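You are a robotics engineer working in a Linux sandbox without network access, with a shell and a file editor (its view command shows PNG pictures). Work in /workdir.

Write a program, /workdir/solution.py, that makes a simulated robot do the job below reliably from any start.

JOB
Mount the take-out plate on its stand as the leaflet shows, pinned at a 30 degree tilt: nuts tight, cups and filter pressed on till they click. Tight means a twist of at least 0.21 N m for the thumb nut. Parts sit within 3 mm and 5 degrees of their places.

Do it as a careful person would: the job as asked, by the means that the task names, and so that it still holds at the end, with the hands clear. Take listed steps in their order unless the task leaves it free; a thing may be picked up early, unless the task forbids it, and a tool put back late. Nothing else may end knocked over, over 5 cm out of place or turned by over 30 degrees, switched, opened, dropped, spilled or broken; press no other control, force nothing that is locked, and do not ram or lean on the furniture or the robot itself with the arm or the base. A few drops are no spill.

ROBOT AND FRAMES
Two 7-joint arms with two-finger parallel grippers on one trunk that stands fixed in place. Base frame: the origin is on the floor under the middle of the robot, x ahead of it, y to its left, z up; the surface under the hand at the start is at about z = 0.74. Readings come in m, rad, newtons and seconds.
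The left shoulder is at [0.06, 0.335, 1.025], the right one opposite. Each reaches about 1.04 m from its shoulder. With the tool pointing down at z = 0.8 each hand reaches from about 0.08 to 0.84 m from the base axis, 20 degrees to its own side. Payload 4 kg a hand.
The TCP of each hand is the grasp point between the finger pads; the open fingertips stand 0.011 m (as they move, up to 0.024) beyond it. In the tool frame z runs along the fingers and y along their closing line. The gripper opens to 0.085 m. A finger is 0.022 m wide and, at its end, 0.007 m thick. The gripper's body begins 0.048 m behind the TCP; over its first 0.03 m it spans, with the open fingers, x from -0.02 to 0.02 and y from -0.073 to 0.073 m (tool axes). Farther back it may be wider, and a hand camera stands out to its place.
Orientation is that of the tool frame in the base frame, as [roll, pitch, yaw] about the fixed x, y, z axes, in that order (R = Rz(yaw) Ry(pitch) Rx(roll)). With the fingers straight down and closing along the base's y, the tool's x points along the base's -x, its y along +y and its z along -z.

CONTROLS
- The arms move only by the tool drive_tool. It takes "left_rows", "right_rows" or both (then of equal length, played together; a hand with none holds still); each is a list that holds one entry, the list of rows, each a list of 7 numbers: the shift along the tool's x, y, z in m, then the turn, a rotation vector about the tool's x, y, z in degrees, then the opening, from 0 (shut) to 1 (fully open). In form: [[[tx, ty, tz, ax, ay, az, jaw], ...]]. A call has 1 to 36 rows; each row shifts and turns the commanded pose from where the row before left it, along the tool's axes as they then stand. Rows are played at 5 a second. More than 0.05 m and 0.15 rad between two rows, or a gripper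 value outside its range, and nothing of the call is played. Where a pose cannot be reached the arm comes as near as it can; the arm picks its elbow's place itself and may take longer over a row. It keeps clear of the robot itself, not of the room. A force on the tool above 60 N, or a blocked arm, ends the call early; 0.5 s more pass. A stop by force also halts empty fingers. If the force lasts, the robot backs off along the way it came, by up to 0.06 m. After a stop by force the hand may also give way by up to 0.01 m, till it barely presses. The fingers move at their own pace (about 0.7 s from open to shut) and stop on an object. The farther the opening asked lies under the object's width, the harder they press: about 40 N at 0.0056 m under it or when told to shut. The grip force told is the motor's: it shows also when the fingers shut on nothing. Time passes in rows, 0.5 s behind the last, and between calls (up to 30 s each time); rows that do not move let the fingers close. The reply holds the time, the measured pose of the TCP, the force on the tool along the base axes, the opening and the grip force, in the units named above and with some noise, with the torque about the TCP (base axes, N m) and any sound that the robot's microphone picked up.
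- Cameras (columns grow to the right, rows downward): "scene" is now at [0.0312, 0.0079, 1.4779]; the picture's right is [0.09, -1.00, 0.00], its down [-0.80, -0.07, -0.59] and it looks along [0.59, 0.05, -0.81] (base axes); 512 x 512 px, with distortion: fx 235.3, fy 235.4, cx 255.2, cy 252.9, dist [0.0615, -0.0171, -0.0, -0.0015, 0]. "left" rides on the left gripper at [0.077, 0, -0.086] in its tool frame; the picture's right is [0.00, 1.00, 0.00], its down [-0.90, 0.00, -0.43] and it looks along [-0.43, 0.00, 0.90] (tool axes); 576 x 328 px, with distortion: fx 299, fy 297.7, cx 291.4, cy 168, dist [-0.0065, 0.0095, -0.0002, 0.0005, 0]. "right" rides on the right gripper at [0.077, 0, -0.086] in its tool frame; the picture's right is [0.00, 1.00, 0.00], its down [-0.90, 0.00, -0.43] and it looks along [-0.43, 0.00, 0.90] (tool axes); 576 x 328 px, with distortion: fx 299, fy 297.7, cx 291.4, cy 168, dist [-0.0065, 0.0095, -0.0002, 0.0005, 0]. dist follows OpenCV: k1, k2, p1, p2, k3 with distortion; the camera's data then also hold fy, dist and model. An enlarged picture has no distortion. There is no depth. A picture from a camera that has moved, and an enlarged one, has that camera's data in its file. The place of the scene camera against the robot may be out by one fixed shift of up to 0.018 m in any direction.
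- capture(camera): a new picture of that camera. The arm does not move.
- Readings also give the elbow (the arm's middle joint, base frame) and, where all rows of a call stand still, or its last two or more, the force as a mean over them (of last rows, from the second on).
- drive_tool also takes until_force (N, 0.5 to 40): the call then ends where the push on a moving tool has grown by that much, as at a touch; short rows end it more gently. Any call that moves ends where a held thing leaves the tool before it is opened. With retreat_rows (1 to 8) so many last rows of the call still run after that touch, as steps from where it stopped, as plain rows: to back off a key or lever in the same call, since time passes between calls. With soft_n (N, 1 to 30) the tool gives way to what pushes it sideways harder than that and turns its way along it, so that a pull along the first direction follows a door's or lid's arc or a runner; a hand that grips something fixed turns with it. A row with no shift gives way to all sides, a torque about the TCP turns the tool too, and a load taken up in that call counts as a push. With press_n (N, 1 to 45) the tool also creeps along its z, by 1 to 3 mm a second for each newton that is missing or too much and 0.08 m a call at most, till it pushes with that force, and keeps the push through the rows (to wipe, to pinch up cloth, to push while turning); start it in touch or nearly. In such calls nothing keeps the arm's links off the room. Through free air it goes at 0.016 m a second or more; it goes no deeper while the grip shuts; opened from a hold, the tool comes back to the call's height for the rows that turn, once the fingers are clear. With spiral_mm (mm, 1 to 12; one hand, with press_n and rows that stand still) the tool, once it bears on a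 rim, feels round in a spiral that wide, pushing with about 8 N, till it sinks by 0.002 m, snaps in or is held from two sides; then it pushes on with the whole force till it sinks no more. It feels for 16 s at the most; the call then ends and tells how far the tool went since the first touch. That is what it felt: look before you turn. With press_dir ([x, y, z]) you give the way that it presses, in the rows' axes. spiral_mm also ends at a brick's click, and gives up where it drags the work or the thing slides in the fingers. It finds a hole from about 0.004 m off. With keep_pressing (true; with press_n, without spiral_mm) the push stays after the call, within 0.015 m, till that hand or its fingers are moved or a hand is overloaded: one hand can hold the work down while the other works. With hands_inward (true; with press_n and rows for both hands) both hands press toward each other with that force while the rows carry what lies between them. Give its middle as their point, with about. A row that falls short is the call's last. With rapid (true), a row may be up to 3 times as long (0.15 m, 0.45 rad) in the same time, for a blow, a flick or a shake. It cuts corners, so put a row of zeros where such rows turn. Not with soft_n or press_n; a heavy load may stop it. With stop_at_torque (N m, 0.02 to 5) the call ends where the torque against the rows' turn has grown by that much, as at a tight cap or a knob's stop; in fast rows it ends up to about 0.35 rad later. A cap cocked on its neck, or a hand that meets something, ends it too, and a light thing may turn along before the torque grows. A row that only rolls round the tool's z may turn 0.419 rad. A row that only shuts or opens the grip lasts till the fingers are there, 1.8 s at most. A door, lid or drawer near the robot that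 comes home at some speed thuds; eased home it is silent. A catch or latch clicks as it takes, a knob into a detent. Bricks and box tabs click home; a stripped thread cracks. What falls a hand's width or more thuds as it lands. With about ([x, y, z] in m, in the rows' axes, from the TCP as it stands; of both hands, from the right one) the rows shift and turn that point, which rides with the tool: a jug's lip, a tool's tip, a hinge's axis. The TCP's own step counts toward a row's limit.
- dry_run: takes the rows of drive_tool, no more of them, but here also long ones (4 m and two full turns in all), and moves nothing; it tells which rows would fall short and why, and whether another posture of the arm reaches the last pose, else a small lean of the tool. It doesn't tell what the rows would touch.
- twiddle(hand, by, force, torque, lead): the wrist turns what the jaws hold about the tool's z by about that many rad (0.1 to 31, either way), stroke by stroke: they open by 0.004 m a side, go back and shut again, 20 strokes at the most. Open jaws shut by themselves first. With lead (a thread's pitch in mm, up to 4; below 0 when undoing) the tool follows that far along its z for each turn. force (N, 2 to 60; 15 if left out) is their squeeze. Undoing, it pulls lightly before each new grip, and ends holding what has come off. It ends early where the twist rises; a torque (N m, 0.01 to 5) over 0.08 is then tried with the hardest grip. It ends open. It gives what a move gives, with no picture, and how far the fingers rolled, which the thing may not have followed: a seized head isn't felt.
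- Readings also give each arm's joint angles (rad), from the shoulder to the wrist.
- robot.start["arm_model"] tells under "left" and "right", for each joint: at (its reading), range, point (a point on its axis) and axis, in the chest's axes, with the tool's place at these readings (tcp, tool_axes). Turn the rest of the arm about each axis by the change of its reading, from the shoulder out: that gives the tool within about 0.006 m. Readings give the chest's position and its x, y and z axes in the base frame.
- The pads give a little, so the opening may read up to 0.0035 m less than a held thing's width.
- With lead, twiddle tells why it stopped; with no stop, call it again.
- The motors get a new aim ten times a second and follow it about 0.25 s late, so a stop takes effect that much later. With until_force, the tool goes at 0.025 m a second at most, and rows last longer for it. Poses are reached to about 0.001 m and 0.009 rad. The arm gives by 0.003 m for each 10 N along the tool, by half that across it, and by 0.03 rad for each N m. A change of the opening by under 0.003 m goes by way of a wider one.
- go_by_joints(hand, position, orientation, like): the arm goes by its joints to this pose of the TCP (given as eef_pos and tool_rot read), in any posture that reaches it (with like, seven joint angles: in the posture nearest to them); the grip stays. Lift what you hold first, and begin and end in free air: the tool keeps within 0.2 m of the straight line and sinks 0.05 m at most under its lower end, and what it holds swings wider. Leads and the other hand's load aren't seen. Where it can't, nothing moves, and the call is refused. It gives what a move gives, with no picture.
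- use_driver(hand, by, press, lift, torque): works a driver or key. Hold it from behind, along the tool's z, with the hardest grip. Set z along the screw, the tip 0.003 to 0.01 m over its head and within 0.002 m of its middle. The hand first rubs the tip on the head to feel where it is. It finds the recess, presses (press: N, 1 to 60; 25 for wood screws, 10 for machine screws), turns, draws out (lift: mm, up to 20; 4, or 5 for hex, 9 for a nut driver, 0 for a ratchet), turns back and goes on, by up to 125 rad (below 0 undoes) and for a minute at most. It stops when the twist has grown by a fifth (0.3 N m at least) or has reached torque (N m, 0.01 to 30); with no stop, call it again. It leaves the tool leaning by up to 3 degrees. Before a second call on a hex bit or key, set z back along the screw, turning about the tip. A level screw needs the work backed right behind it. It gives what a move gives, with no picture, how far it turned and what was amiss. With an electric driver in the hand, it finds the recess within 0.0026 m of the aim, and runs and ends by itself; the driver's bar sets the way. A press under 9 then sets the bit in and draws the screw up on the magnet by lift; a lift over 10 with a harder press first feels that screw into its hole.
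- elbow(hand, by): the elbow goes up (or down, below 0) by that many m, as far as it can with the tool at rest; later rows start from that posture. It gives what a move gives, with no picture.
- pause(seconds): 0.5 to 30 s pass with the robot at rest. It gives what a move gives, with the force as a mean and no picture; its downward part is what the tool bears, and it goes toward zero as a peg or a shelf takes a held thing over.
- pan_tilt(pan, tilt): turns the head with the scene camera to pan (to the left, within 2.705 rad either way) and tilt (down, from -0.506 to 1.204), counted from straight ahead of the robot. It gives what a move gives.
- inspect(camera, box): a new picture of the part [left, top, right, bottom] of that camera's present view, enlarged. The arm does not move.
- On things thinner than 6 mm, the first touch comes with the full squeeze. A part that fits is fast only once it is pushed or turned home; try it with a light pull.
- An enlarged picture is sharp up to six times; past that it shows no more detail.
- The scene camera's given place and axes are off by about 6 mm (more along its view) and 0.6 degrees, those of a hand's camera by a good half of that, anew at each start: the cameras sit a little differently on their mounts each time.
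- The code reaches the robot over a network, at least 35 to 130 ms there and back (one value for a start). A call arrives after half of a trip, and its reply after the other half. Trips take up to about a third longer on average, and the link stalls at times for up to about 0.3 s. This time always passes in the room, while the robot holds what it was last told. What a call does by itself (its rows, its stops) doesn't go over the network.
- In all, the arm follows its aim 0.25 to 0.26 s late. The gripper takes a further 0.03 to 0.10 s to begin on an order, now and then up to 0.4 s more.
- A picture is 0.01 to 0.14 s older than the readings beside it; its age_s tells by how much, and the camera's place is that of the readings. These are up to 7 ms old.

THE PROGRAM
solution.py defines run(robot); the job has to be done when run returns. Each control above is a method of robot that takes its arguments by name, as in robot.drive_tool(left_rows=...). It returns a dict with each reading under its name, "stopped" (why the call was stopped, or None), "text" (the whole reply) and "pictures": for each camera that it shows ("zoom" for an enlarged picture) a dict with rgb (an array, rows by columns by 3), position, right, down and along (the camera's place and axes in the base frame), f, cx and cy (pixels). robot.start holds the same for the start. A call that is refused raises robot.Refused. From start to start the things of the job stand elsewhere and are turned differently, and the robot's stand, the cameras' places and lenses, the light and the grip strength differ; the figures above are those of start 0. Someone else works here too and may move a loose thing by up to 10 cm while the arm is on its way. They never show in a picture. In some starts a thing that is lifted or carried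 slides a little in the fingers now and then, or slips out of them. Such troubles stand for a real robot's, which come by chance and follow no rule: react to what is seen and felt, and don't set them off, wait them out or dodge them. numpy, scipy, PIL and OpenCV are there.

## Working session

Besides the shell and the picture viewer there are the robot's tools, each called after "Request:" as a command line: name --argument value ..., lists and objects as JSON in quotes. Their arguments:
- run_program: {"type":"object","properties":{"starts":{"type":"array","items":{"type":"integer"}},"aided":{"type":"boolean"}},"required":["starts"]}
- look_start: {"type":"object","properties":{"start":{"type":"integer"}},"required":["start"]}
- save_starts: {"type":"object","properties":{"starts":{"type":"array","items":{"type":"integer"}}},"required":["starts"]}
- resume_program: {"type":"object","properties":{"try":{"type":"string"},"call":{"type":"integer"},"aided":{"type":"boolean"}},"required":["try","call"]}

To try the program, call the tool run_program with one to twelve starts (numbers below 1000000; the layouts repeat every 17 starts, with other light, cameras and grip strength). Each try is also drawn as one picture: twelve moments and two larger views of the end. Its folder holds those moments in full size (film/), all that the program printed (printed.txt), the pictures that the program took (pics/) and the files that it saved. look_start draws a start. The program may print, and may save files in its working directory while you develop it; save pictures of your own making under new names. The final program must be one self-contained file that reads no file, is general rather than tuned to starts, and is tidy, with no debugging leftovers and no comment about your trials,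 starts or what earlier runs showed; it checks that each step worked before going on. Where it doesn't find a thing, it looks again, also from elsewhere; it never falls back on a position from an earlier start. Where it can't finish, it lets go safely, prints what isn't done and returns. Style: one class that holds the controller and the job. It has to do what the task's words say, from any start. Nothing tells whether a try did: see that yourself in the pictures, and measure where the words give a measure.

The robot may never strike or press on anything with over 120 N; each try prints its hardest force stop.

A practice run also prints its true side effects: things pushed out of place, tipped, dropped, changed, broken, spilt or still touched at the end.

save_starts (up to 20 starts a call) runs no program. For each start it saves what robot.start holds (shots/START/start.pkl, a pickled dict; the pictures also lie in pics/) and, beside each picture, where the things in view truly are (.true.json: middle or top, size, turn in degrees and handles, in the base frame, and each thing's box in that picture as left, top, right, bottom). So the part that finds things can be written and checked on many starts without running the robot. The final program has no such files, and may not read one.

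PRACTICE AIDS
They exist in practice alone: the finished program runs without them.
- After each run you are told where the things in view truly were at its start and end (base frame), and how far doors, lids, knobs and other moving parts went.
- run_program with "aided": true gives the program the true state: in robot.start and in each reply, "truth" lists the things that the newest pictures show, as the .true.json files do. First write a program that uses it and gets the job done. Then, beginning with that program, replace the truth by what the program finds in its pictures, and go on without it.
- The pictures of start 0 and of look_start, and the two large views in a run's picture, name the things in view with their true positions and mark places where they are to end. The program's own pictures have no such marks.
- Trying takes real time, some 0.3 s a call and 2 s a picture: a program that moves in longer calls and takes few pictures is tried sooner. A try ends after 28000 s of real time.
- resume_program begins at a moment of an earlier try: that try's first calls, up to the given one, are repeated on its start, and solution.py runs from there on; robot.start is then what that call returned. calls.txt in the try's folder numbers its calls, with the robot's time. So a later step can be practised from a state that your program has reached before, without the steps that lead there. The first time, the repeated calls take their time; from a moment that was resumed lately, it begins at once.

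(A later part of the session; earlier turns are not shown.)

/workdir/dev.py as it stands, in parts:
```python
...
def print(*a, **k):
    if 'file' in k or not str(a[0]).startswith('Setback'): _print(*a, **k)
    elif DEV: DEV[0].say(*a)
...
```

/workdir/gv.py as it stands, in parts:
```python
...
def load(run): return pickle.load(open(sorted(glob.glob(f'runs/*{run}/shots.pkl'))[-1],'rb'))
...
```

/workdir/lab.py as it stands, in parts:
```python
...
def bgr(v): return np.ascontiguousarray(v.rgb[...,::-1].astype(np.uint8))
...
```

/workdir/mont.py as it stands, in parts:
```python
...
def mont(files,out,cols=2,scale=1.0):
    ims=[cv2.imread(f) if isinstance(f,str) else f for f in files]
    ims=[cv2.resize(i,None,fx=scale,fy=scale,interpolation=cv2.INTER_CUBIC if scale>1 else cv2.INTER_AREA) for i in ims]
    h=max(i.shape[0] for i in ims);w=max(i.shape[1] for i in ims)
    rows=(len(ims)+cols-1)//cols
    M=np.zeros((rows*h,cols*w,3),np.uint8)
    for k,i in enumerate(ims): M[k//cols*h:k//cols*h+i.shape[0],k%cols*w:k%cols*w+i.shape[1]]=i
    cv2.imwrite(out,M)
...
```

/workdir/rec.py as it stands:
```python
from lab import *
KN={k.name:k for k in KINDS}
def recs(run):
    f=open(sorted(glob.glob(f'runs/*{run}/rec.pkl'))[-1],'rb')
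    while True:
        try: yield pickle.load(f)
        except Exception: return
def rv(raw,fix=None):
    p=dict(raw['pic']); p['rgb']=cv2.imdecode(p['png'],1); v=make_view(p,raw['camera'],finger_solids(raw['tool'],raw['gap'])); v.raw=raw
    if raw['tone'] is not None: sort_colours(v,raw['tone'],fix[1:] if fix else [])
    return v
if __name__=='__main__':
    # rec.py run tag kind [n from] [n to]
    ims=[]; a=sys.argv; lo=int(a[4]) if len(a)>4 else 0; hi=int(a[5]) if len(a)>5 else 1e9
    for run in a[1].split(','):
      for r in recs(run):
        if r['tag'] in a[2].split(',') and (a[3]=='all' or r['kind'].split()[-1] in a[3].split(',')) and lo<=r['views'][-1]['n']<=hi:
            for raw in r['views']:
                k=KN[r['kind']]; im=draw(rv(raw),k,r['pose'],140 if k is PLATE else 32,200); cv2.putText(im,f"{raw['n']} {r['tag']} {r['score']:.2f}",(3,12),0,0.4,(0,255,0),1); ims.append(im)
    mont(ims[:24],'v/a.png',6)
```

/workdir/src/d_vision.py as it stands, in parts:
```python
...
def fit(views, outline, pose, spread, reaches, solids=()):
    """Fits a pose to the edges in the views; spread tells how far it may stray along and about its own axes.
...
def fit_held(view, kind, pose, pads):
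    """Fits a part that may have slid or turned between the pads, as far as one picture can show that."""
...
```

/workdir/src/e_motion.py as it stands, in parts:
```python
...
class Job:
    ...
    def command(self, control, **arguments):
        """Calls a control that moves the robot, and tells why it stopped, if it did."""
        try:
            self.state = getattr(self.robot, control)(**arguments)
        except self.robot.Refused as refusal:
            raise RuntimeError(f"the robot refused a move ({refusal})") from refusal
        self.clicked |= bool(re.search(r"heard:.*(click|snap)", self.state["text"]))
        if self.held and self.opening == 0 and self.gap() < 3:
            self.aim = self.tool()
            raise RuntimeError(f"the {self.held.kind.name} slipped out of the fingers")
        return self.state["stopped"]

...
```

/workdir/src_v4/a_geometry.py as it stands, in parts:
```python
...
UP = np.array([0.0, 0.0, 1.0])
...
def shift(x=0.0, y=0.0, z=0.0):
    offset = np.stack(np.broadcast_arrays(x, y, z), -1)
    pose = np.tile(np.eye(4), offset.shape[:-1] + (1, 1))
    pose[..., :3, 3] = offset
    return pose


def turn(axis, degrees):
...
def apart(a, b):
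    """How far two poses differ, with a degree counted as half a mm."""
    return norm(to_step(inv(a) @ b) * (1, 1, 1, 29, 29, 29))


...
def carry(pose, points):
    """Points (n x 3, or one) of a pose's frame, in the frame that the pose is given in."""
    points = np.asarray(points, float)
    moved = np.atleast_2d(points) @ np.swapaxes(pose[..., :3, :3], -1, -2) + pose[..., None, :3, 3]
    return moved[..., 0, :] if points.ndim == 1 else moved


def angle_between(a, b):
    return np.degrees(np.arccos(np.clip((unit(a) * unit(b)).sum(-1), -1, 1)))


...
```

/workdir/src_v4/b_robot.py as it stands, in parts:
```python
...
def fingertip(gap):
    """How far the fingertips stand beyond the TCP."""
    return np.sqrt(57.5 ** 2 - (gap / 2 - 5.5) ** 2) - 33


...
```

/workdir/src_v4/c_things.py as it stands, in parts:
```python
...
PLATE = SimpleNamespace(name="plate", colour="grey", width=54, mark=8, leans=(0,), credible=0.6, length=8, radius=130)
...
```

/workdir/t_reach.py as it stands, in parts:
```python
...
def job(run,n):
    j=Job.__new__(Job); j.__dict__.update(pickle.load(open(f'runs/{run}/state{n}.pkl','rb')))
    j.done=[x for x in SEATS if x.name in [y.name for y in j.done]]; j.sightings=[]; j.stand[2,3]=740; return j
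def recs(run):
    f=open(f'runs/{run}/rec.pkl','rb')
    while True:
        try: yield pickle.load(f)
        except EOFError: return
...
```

```bash
cd /workdir; cat > t_x.py <<'EOF'
from t_reach import *
import rec
j=job('027_start109',16); L=inv(j.stand)@j.leaflet; print(L[:2,3],np.degrees(np.arctan2(L[1,0],L[0,0])))
ims=[]
for r in recs('027_start109'):
    if r['tag']=='examine' and r['views'][-1]['n'] in (384,453):
        print(inv(j.leaflet)@r['pose']); ims+=[rec.bgr(rec.rv(x)) for x in r['views']]
        print([t for t in r['views'][0]['truth'] if t['name']=='leaflet'], j.leaflet)
rec.mont(ims,'v/a.png',2)
EOF
python t_x.py; echo; grep -h "slipped out" runs/01[5678]*/log.txt runs/02[67]*/log.txt | grep "!" | sed 's/! drive_tool the//; s/slipped out of the fingers//' | cut -c1-62 | paste - - 
```

```text
[153.33 -73.97] 14.261376683294795
[[ -0.     0.98  -0.22  38.64]
 [ -0.01  -0.22  -0.98 241.18]
 [ -1.     0.     0.01  10.01]
 [  0.     0.     0.     1.  ]]
[{'name': 'leaflet', 'centre': [0.837, 0.051, 0.873], 'size': [0.42, 0.193, 0.265], 'yaw': -75.0, 'tilt': 0, 'foot_top_z': [0.74, 1.005]}] [[  0.97  -0.25   0.   753.26]
 [  0.25   0.97   0.    26.14]
 [  0.     0.     1.   739.99]
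 [  0.     0.     0.     1.  ]]
[[ -0.     0.98  -0.22  38.47]
 [ -0.01  -0.22  -0.98 241.28]
 [ -1.    -0.     0.01  10.01]
 [  0.     0.     0.     1.  ]]
[{'name': 'leaflet', 'centre': [0.837, 0.051, 0.873], 'size': [0.42, 0.193, 0.265], 'yaw': -75.0, 'tilt': 0, 'foot_top_z': [0.74, 1.005]}] [[  0.97  -0.25   0.   753.26]
 [  0.25   0.97   0.    26.14]
 [  0.     0.     1.   739.99]
 [  0.     0.     0.     1.  ]]

#365 1093s  cup  S [-100.4  210.6  116. ] [ 0.3  0.4  0.   2.1	#119 278s  thumb nut  S [-99.5  41.4 112.8] [0.9 0.7 0.1 1.7 0
#219 808s  dowel  S [-111.5  -73.2  116.5] [ 0.6  0.5 -0.1  2.	#238 850s  dowel  S [-139.7 -151.9   88.4] [1.2 0.7 0.2 1.7 0.
#256 892s  dowel  S [ -61.3 -155.7  158.1] [0.8 0.7 0.  1.7 0.	#308 968s  cup  S [-90.    5.6 105. ] [-0.4  0.4 -0.3  2.2  0.
#144 496s  thumb nut  S [-77.5 -41.6 109.4] [ 0.9  0.6  0.2  1	#203 1046s  thumb nut  S [-77.5 -43.1 106.2] [1.  0.6 0.4 1.9 
#241 1142s  thumb nut  S [ -99.4 -264.2   85.8] [-0.2  1.   0.	#330 1484s  dowel  S [-58.2 -72.2 155.7] [ 0.4  0.5 -0.4  1.9 
#330 1063s  cup  S [-80.6 223.4 117.3] [ 0.4  0.3  0.   2.2  0	#123 261s  thumb nut  S [-49.4  41.5 162.1] [1.2 0.5 0.4 1.8 0
#243 840s  dowel  S [ -25.8 -211.3  121. ] [ 0.1  0.4 -0.2  2.	#1070 2724s  dowel  S [  78.3 -238.7   79.7] [-0.4  0.9 -0.   
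#1157 2931s  cup  S [-32.5 259.1 131.4] [ 0.2  0.4 -0.   2.   	#310 992s  cup  S [ -82.5 -100.1  104.5] [ 1.2  0.6  0.4  1.8 
#374 1138s  cup  S [-122.   -65.3   80. ] [ 1.4  0.7  0.5  1.9	#139 480s  thumb nut  S [ -65.3 -231.8   90.1] [ 1.1  0.9 -0. 
#301 1010s  dowel  S [ -47.7 -340.4  119.9] [-0.2  0.2 -0.2  2	#375 1161s  dowel  S [ -78.4 -436.2  172. ] [-1.7  0.4 -0.4  2
#88 214s  plate  S [-105.4  302.4   90.5] [ 0.1  0.6  0.   1.9	#370 1115s  cup  S [126.6 159.4  93.9] [ 0.3  1.1  0.   0.6 -0
#410 1194s  cup  S [-16.8 263.1  68.4] [-0.4  0.8 -0.4  1.9 -0	#197 820s  dowel  S [104.4 -97.2 108.4] [-0.5  0.7  0.   1.4 -
#383 1223s  cup  S [-54.7 233.9  94.7] [ 0.2  0.8 -0.1  1.4  0	#448 1362s  cup  S [-107.1  209.7   93.4] [ 0.6  0.8  0.4  1.4
#115 269s  thumb nut  S [-121.1  -62.1   67.8] [0.7 0.6 0.1 1.	#260 912s  dowel  S [-160.5 -393.5  109.9] [-0.2  0.5  0.   2.
#447 1315s  cup  S [ 55.8 306.8 104.2] [ 0.1  0.9  0.   1.2 -0	#371 1074s  dowel  S [-130.4  -24.    58.5] [ 0.5  1.2  0.3  1
#544 1470s  dowel  S [192.6 518.7  86.1] [-1.1  1.   0.2  0.9 	#625 1650s  filter  S [-123.  -251.3   87.9] [-0.1  1.  -0.4  
#766 1918s  cup  S [-90.1 182.3 137.1] [-0.6  0.3 -0.1  2.2  0	#287 926s  cup  S [-75.2 102.6 165.4] [0.6 0.3 0.  2.1 0.2 0.6
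#107 281s  plate  S [-26.    1.1 139.6] [-0.4  0.4 -0.5  2.2  	#106 242s  thumb nut  S [-120.9 -120.    70.5] [ 0.8  0.6  0.1
#317 1075s  dowel  S [ -26.2 -470.8   89.5] [-0.6  0.9 -0.   1	#337 1118s  dowel  S [  31.9 -560.3   53. ] [-1.4  1.3 -0.9  1
#444 1386s  dowel  S [ -71.1 -501.8   90.6] [ 0.3  0.8  0.3  1	#461 1418s  dowel  S [  27.3 -528.1   88.9] [-1.   1.  -0.7  1
```

View /workdir/v/a.png

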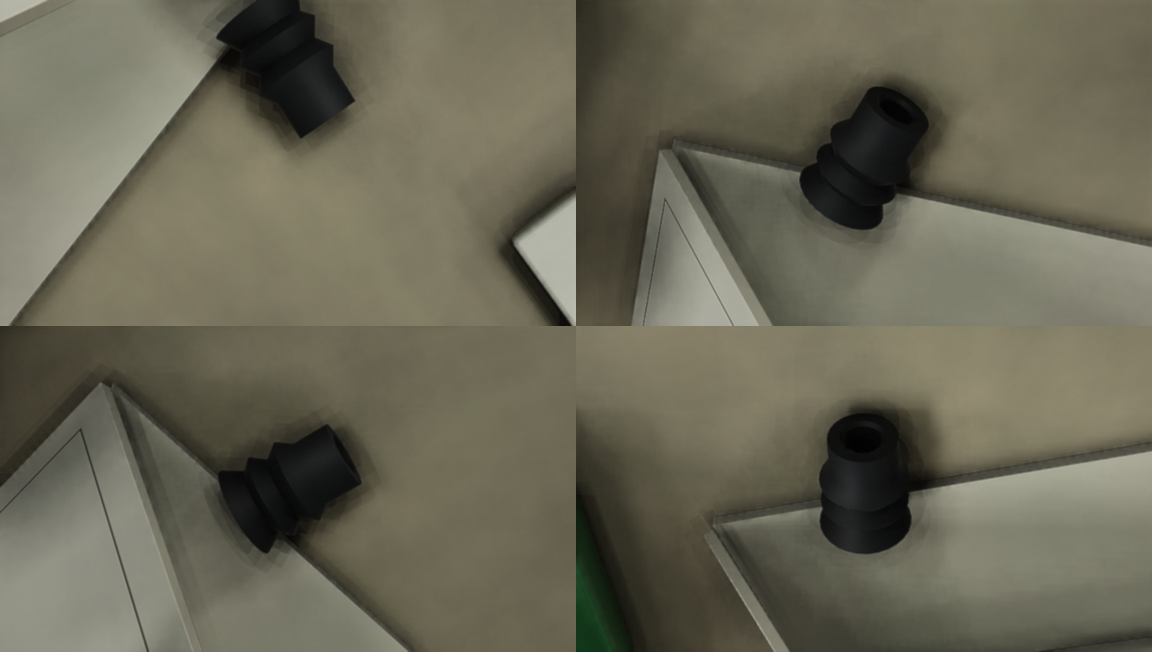

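```bash
cd /workdir; cat > t_gather2.py <<'EOF'
from rec import *
import os
out=[]
for d in sorted(glob.glob('runs/01[68]_*')+glob.glob('runs/02[5-9]_*')+glob.glob('runs/03*')):
    if not os.path.exists(d+'/rec.pkl'): continue
    for r in recs(d[5:]):
        if r['tag']=='again': T0=r['views'][0]['tool']; first=True
        if r['tag']=='hold' and 'true' in r:
            r['run']=d[5:]; r['T0']=T0; r['first']=first; first=False; out.append(r)
pickle.dump(out,open('ho.pkl','wb')); print(len(out))
np.set_printoptions(precision=1)
for r in out:
    k=KN[r['kind']]; T=r['views'][0]['tool']; mid=(0,0,11 if k is PLATE else k.length/2); t=np.array(r['true']['centre'])*1e3
    s=(t-carry(r['prior'],mid))@T[:3,:3]; e=(t-carry(r['pose'],mid))@T[:3,:3]
    if norm(s)>2.2 or norm(e)>2.2: print(r['run'],r['views'][0]['n'],k.name,int(r['first']),'slid',s,'left',e,'g',-r['T0'][2,:3],-T[2,:3],'tilt',round(angle_between(r['prior'][:3,2],UP)),round(angle_between(r['pose'][:3,2],UP)),r['true']['tilt'])
EOF
python t_gather2.py; sed -n '/^def find_edges/,/^def fit_mount/p' src/d_vision.py
```

```text
502
016_start0 55 index pin 1 slid [ 0.2  0.4 -1.1] left [ 2.7  0.6 -3. ] g [0.3 0.  1. ] [0.3 0.3 0.9] tilt 90 90 90
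016_start0 186 dowel 1 slid [ 0.9 -0.1 -0.5] left [ 2.5 -0.  -2.8] g [-0.  0.  1.] [0.  0.5 0.9] tilt 30 30 29
016_start1 71 index pin 1 slid [-0.9  0.2  0.2] left [ 3.1  0.2 -4. ] g [0.3 0.  1. ] [ 0.3 -0.   1. ] tilt 90 91 90
016_start1 99 plate 1 slid [-2.1  0.1 -0.2] left [-1.3 -0.  -3.8] g [0.1 0.1 1. ] [-0.   0.5  0.9] tilt 30 30 30
016_start1 248 cup 1 slid [-1.   0.2 -1.2] left [-0.1  0.  -2.5] g [-0.  0.  1.] [-0.   0.5  0.9] tilt 30 30 30
016_start1 295 cup 1 slid [-0.4  0.8 -4.1] left [-0.4  0.6 -2.5] g [ 0.3 -0.   1. ] [-0.2  0.2  0.9] tilt 30 29 29
016_start1 342 cup 1 slid [-1.3  0.5 -0.9] left [-1.1  0.4 -1.9] g [0. 0. 1.] [0.5 0.1 0.9] tilt 30 30 30
016_start1 569 cup 1 slid [ 6.  0. -6.] left [ 7.7  0.1 -5.1] g [-0.3  0.   1. ] [0.2 0.1 1. ] tilt 30 45 119
016_start1 577 cup 0 slid [ 7.  -0.5 -5.1] left [ 9.6 -0.5 -4.9] g [-0.3  0.   1. ] [-0.5  0.   0.9] tilt 0 13 75
016_start1 597 cup 1 slid [-1.4 -0.3 -0.9] left [-0.5 -0.4 -3. ] g [-0.5 -0.   0.9] [ 0.6 -0.4  0.7] tilt 30 31 30
016_start11 69 index pin 1 slid [-1.8 -0.1  0.5] left [ 2.2 -0.2 -4.4] g [ 0.3 -0.   1. ] [0.2 0.7 0.7] tilt 90 91 90
016_start11 95 plate 1 slid [ 0.8  0.4 -2.7] left [ 0.6  0.3 -2.4] g [-0.  0.  1.] [0.  0.5 0.9] tilt 30 30 30
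016_start2 54 index pin 1 slid [1.1 0.2 0.3] left [ 2.4  0.4 -3.6] g [0.3 0.  0.9] [ 0.3 -0.   1. ] tilt 90 87 86
016_start5 52 index pin 1 slid [-0.9 -0.5  0. ] left [ 2.8 -0.4 -4.9] g [ 0.3 -0.   1. ] [0.3 0.  1. ] tilt 90 92 91
016_start5 159 thumb nut 1 slid [ 0.3 -0.2 -0.7] left [ 1.8 -0.1 -3.1] g [0. 0. 1.] [0.4 0.2 0.9] tilt 30 31 30
016_start5 210 dowel 1 slid [-0.2  0.3 -0.3] left [ 2.   0.2 -4. ] g [-0. -0.  1.] [-0.   0.5  0.9] tilt 30 30 29
016_start7 71 index pin 1 slid [-0.6  0.1  0.7] left [ 2.6 -0.1 -3.2] g [0.3 0.  1. ] [0.3 0.3 0.9] tilt 90 91 90
016_start7 148 thumb nut 1 slid [6.3 0.4 2.9] left [6.1 0.4 1.6] g [0.3 0.  1. ] [ 0.3 -0.   1. ] tilt 0 7 63
016_start7 196 dowel 1 slid [ 0.5  0.7 -0.2] left [ 2.5  0.7 -3.6] g [-0. -0.  1.] [ 0.1 -0.5  0.9] tilt 30 30 31
018_start25 319 dowel 1 slid [ 0.4 -0.4  3. ] left [ 0.4 -0.4  3. ] g [-0.  0.  1.] [ 0. -0.  1.] tilt 90 90 89
018_start27 344 cup 1 slid [-9.7  0.7  3.7] left [-9.7  0.7  3.7] g [-0.9  0.   0.5] [ 0.5 -0.   0.9] tilt 90 90 90
018_start31 92 plate 1 slid [-1.6 -0.4  3.5] left [-1.6 -0.4  3.5] g [-0. -0.  1.] [-0.   0.5  0.9] tilt 30 30 30
018_start51 214 dowel 1 slid [ 0.3 -0.   7.1] left [-2.6  0.   4.9] g [ 0. -0.  1.] [ 0.1 -0.5  0.9] tilt 30 31 31
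018_start51 220 dowel 0 slid [-2.6  0.   3.4] left [-2.6  0.   3.4] g [ 0. -0.  1.] [-0. -0.  1.] tilt 0 0 2
018_start51 294 dowel 1 slid [0.7 0.2 3.1] left [0.7 0.2 3.1] g [-0. -0.  1.] [ 0. -0.  1.] tilt 90 90 90
026_start31 346 dowel 0 slid [-0.1  1.7  4.3] left [-0.1  1.7  4.3] g [ 0.3 -0.   1. ] [0.3 0.  1. ] tilt 0 0 9
027_start106 126 thumb nut 1 slid [2.1 0.7 2.1] left [-0.   0.7  0.5] g [-0. -0.  1.] [0.4 0.4 0.9] tilt 30 28 28
027_start106 236 filter 1 slid [ 0.7 -0.  -3. ] left [ 2.5 -0.  -1.5] g [ 0. -0.  1.] [-0.2  0.4  0.9] tilt 30 30 30
027_start106 332 cup 1 slid [-14.5  18.8  60.3] left [-14.5  18.8  60.3] g [ 0.3 -0.   1. ] [-0.2  0.3  0.9] tilt 30 30 29
027_start106 356 cup 1 slid [-178.9  102.2   55.7] left [-178.9  102.2   55.7] g [ 0. -0.  1.] [0.2 0.4 0.9] tilt 30 30 28
027_start107 81 plate 1 slid [ 0.4 -0.1  4.9] left [-0.2 -0.1  5.4] g [0. 0. 1.] [0.  0.5 0.9] tilt 30 31 30
027_start107 88 plate 0 slid [-0.5 -0.3  3.2] left [-1.1 -0.4  3.2] g [0. 0. 1.] [-0.1  0.   1. ] tilt 1 7 2
027_start107 106 plate 1 slid [-0.4 -0.5  6.6] left [-1.4 -0.5  6.1] g [0. 0. 1.] [-0.   0.5  0.9] tilt 30 30 30
027_start114 229 dowel 1 slid [0.2 0.6 5.8] left [-2.9  0.5  3.4] g [-0.  0.  1.] [-0.  -0.5  0.9] tilt 30 30 31
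def find_edges(view, edges, reach):
    """For each model edge, the plane through the camera and the nearest strong edge seen, and its strength."""
    if not len(edges):
        return np.zeros((0, 3)), np.zeros(0)
    pixels = project(view, edges[:, :3])
    along = unit(project(view, edges[:, :3] + 0.1 * edges[:, 3:]) - pixels)
    across = along[:, ::-1] * (1, -1)
    span = np.clip(reach * pixels_per_mm(view, edges[:, :3]), 1.5, 60)[:, None]
    steps = np.arange(-np.ceil(span.max()) - 1, np.ceil(span.max()) + 1.1, 0.5)
    probes = pixels[:, None] + across[:, None] * steps[:, None]
    profile = sum(sample(view.light, probes + k * along[:, None]) for k in (-1.5, 0, 1.5)) / 3
    slope = norm(profile[:, 2:] - profile[:, :-2], axis=2)
    before, here, after, steps = slope[:, :-2], slope[:, 1:-1], slope[:, 2:], steps[2:-2]
    level = 255 * (profile[:, 2:-2].mean(2) + 1e-4) ** (1 / GAMMA)
    contrast = here * 255 / GAMMA * (level / 255) ** (1 - GAMMA) / (level + 60)
    contrast *= (here >= np.maximum(before, after)) & (abs(steps) <= span)
    best = np.arange(len(edges)), (np.sqrt(contrast) * np.exp(-0.5 * (steps / span) ** 2)).argmax(1)
    fine = (before - after)[best] / np.minimum((before - 2 * here + after)[best], -1e-6) / 4
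    found = pixels + across * (steps[best[1]] + np.clip(fine, -0.5, 0.5))[:, None]
    strength = np.clip(contrast[best] / 0.06 - 0.3, 0, 1) * (sample(view.clear, found) > 0.99)
    return unit(np.cross(rays(view, found), rays(view, found + along))), strength


def edge_equations(view, edges, reach):
    """The planes of the edges found, how far the model's points miss them, and weights against strays."""
    normals, strength = find_edges(view, edges, reach)
    miss = ((edges[:, :3] - view.camera[:3, 3]) * normals).sum(1)
    return normals, miss, strength / (1 + (miss / max(reach / 3, 0.3)) ** 2)


def leverage(pose, points, normals):
    """How far points move along the normals for a small step of the pose that they ride with."""
    normals = normals @ pose[:3, :3]
    return np.hstack([normals, np.cross(carry(inv(pose), points), normals)])


def fit(views, outline, pose, spread, reaches, solids=()):
    """Fits a pose to the edges in the views; spread tells how far it may stray along and about its own axes.

    Also gives the share of the model's edges that were found.
    """
    first, stiffness = pose, np.diag(1 / np.r_[spread[:3], np.radians(spread[3:])] ** 2)
    for reach in reaches:
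        matrix, pull, weights = stiffness, stiffness @ to_step(inv(first) @ pose), []
        for view in views:
            edges = in_sight(view, seen_from(pose, outline, view.camera[:3, 3]), solids)
            normals, miss, weight = edge_equations(view, edges, reach)
            jacobian = leverage(pose, edges[:, :3], normals)
            weighted = jacobian.T * weight * 4 / reach ** 2
            matrix, pull = matrix + weighted @ jacobian, pull + weighted @ miss
            weights.extend(weight)
        pose = pose @ from_step(-np.linalg.solve(matrix, pull))
    return pose, np.sum(weights) / (len(weights) + 5)


def fit_mount(views, tools, stand, tilt, spread):
```

```bash
cd /workdir; cat > t_hold2.py <<'EOF'
from rec import *
from multiprocessing import Pool
cv2.setNumThreads(1); np.set_printoptions(precision=1)
R=[r for r in pickle.load(open('ho.pkl','rb')) if r['first']]
def new(view, kind, pose, pads):
    outline = partial(seen_from, inv(pads) @ pose, partial(part_outline, kind))
    found = [fit([view], outline, guess, (0.2, 0.1, 3, 0.1, 6, 0.1), (4, 3, 2, 1.5, 1, 0.7, 0.7))
             for guess in pads @ np.vstack([shift(z=[0, 3, 7]), turn(Y, [-35, -15, 15, 35])])]
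    slid, share = max(found, key=lambda pair: pair[1] - apart(pair[0], pads) / 150)
    unmoved = fit([view], outline, pads, (0.2, 0.1, 0.2, 0.1, 0.4, 0.1), (1, 0.7, 0.7))[1]
    return (slid @ inv(pads) @ pose, share) if share > unmoved + 0.15 else (pose, unmoved),(round(share,2),round(unmoved,2))
def one(r):
    k=KN[r['kind']]; raw=r['views'][0]; T=raw['tool']; v=rv(raw); mid=(0,0,11 if k is PLATE else k.length/2); t=np.array(r['true']['centre'])*1e3
    pads=T@shift(z=fingertip(raw['gap'])-4); g=-(r['T0'][2,:3]+T[2,:3])
    a=fit_held(v,k,r['prior'],pads)[0]; (b,sh),q=new(v,k,r['prior'],pads@turn(Y,np.degrees(np.arctan2(g[0],g[2]))))
    E=[(t-carry(p,mid))@T[:3,:3] for p in (r['prior'],a,b)]
    return r['run'],raw['n'],k.name,*[e[[0,2]] for e in E],[round(angle_between(p[:3,2],UP)) for p in (r['prior'],a,b)],r['true']['tilt'],round(angle_between(b[:3,2],r['prior'][:3,2])),np.array(q)*100
with Pool(2) as p:
    for x in p.imap(one,R):
        if 2<max(norm(e) for e in x[3:6])<30 or x[8]>2: print(*x,flush=True)
EOF
export OMP_NUM_THREADS=1 OPENBLAS_NUM_THREADS=1; time python t_hold2.py
```

```text
016_start1 99 plate [-2.1 -0.2] [-2.1 -0.2] [-1.9 -3.1] [30, 30, 30] 30 1 [51. 32.]
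016_start1 272 cup [-0.4  0.2] [-1.2 -0.4] [ 0.  -2.2] [30, 29, 30] 30 0 [55. 21.]
016_start1 295 cup [-0.4 -4.1] [ 0.3 -3.5] [-0.3 -2.6] [30, 29, 29] 29 1 [55. 36.]
016_start1 569 cup [ 6. -6.] [ 9.7 -3. ] [ 6. -6.] [30, 62, 30] 119 0 [27. 13.]
016_start11 95 plate [ 0.8 -2.7] [ 0.8 -2.7] [ 0.8 -2.7] [30, 30, 30] 30 0 [54. 53.]
016_start2 54 index pin [1.1 0.3] [ 0.4 -1.1] [ 0.7 -1.5] [90, 86, 87] 86 4 [61. 27.]
016_start7 148 thumb nut [6.3 2.9] [4.  3.2] [ 3.9 -4.3] [0, 37, 10] 63 10 [40. 19.]
018_start19 71 index pin [-0.8 -0. ] [-0.  -0.3] [-0.6  0. ] [90, 87, 87] 87 4 [52. 26.]
018_start25 319 dowel [0.4 3. ] [0.4 3. ] [0.4 3. ] [90, 90, 90] 89 0 [58. 46.]
018_start27 344 cup [-9.7  3.7] [-9.7  3.7] [-9.7  3.7] [90, 90, 90] 90 0 [20. 11.]
018_start31 92 plate [-1.6  3.5] [-1.6  3.5] [-1.2 -0.7] [30, 30, 30] 30 1 [51. 28.]
018_start51 214 dowel [0.3 7.1] [-2.6  4.9] [-0.1  0.5] [30, 31, 30] 31 0 [67. 14.]
018_start51 294 dowel [0.7 3.1] [0.7 3.1] [0.7 3.1] [90, 90, 90] 90 0 [41. 35.]
026_start31 224 thumb nut [0.5 0.2] [0.4 0.6] [ 1.1 -0.1] [0, 4, 4] 1 4 [69. 49.]
026_start31 441 dowel [ 1.8 -0.7] [ 1.8 -0.7] [ 0.6 -2.7] [90, 90, 53] 90 37 [48. 23.]
027_start106 126 thumb nut [2.1 2.1] [-0.   0.5] [ 1.4 -1.3] [30, 28, 29] 28 2 [58.  8.]
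027_start106 236 filter [ 0.7 -3. ] [ 2.5 -1.5] [0.4 0.9] [30, 30, 30] 30 0 [77.  8.]
027_start107 81 plate [0.4 4.9] [-0.2  5.4] [ 0.5 -1.1] [30, 31, 30] 30 0 [50. 16.]
027_start107 106 plate [-0.4  6.6] [-1.4  6.1] [-0.4  0.1] [30, 30, 30] 30 0 [50. 15.]
027_start114 229 dowel [0.2 5.8] [-2.9  3.4] [-0.  -1.4] [30, 30, 30] 31 1 [58. 13.]
real	0m43.810s
user	1m19.622s
sys	0m1.746s
```

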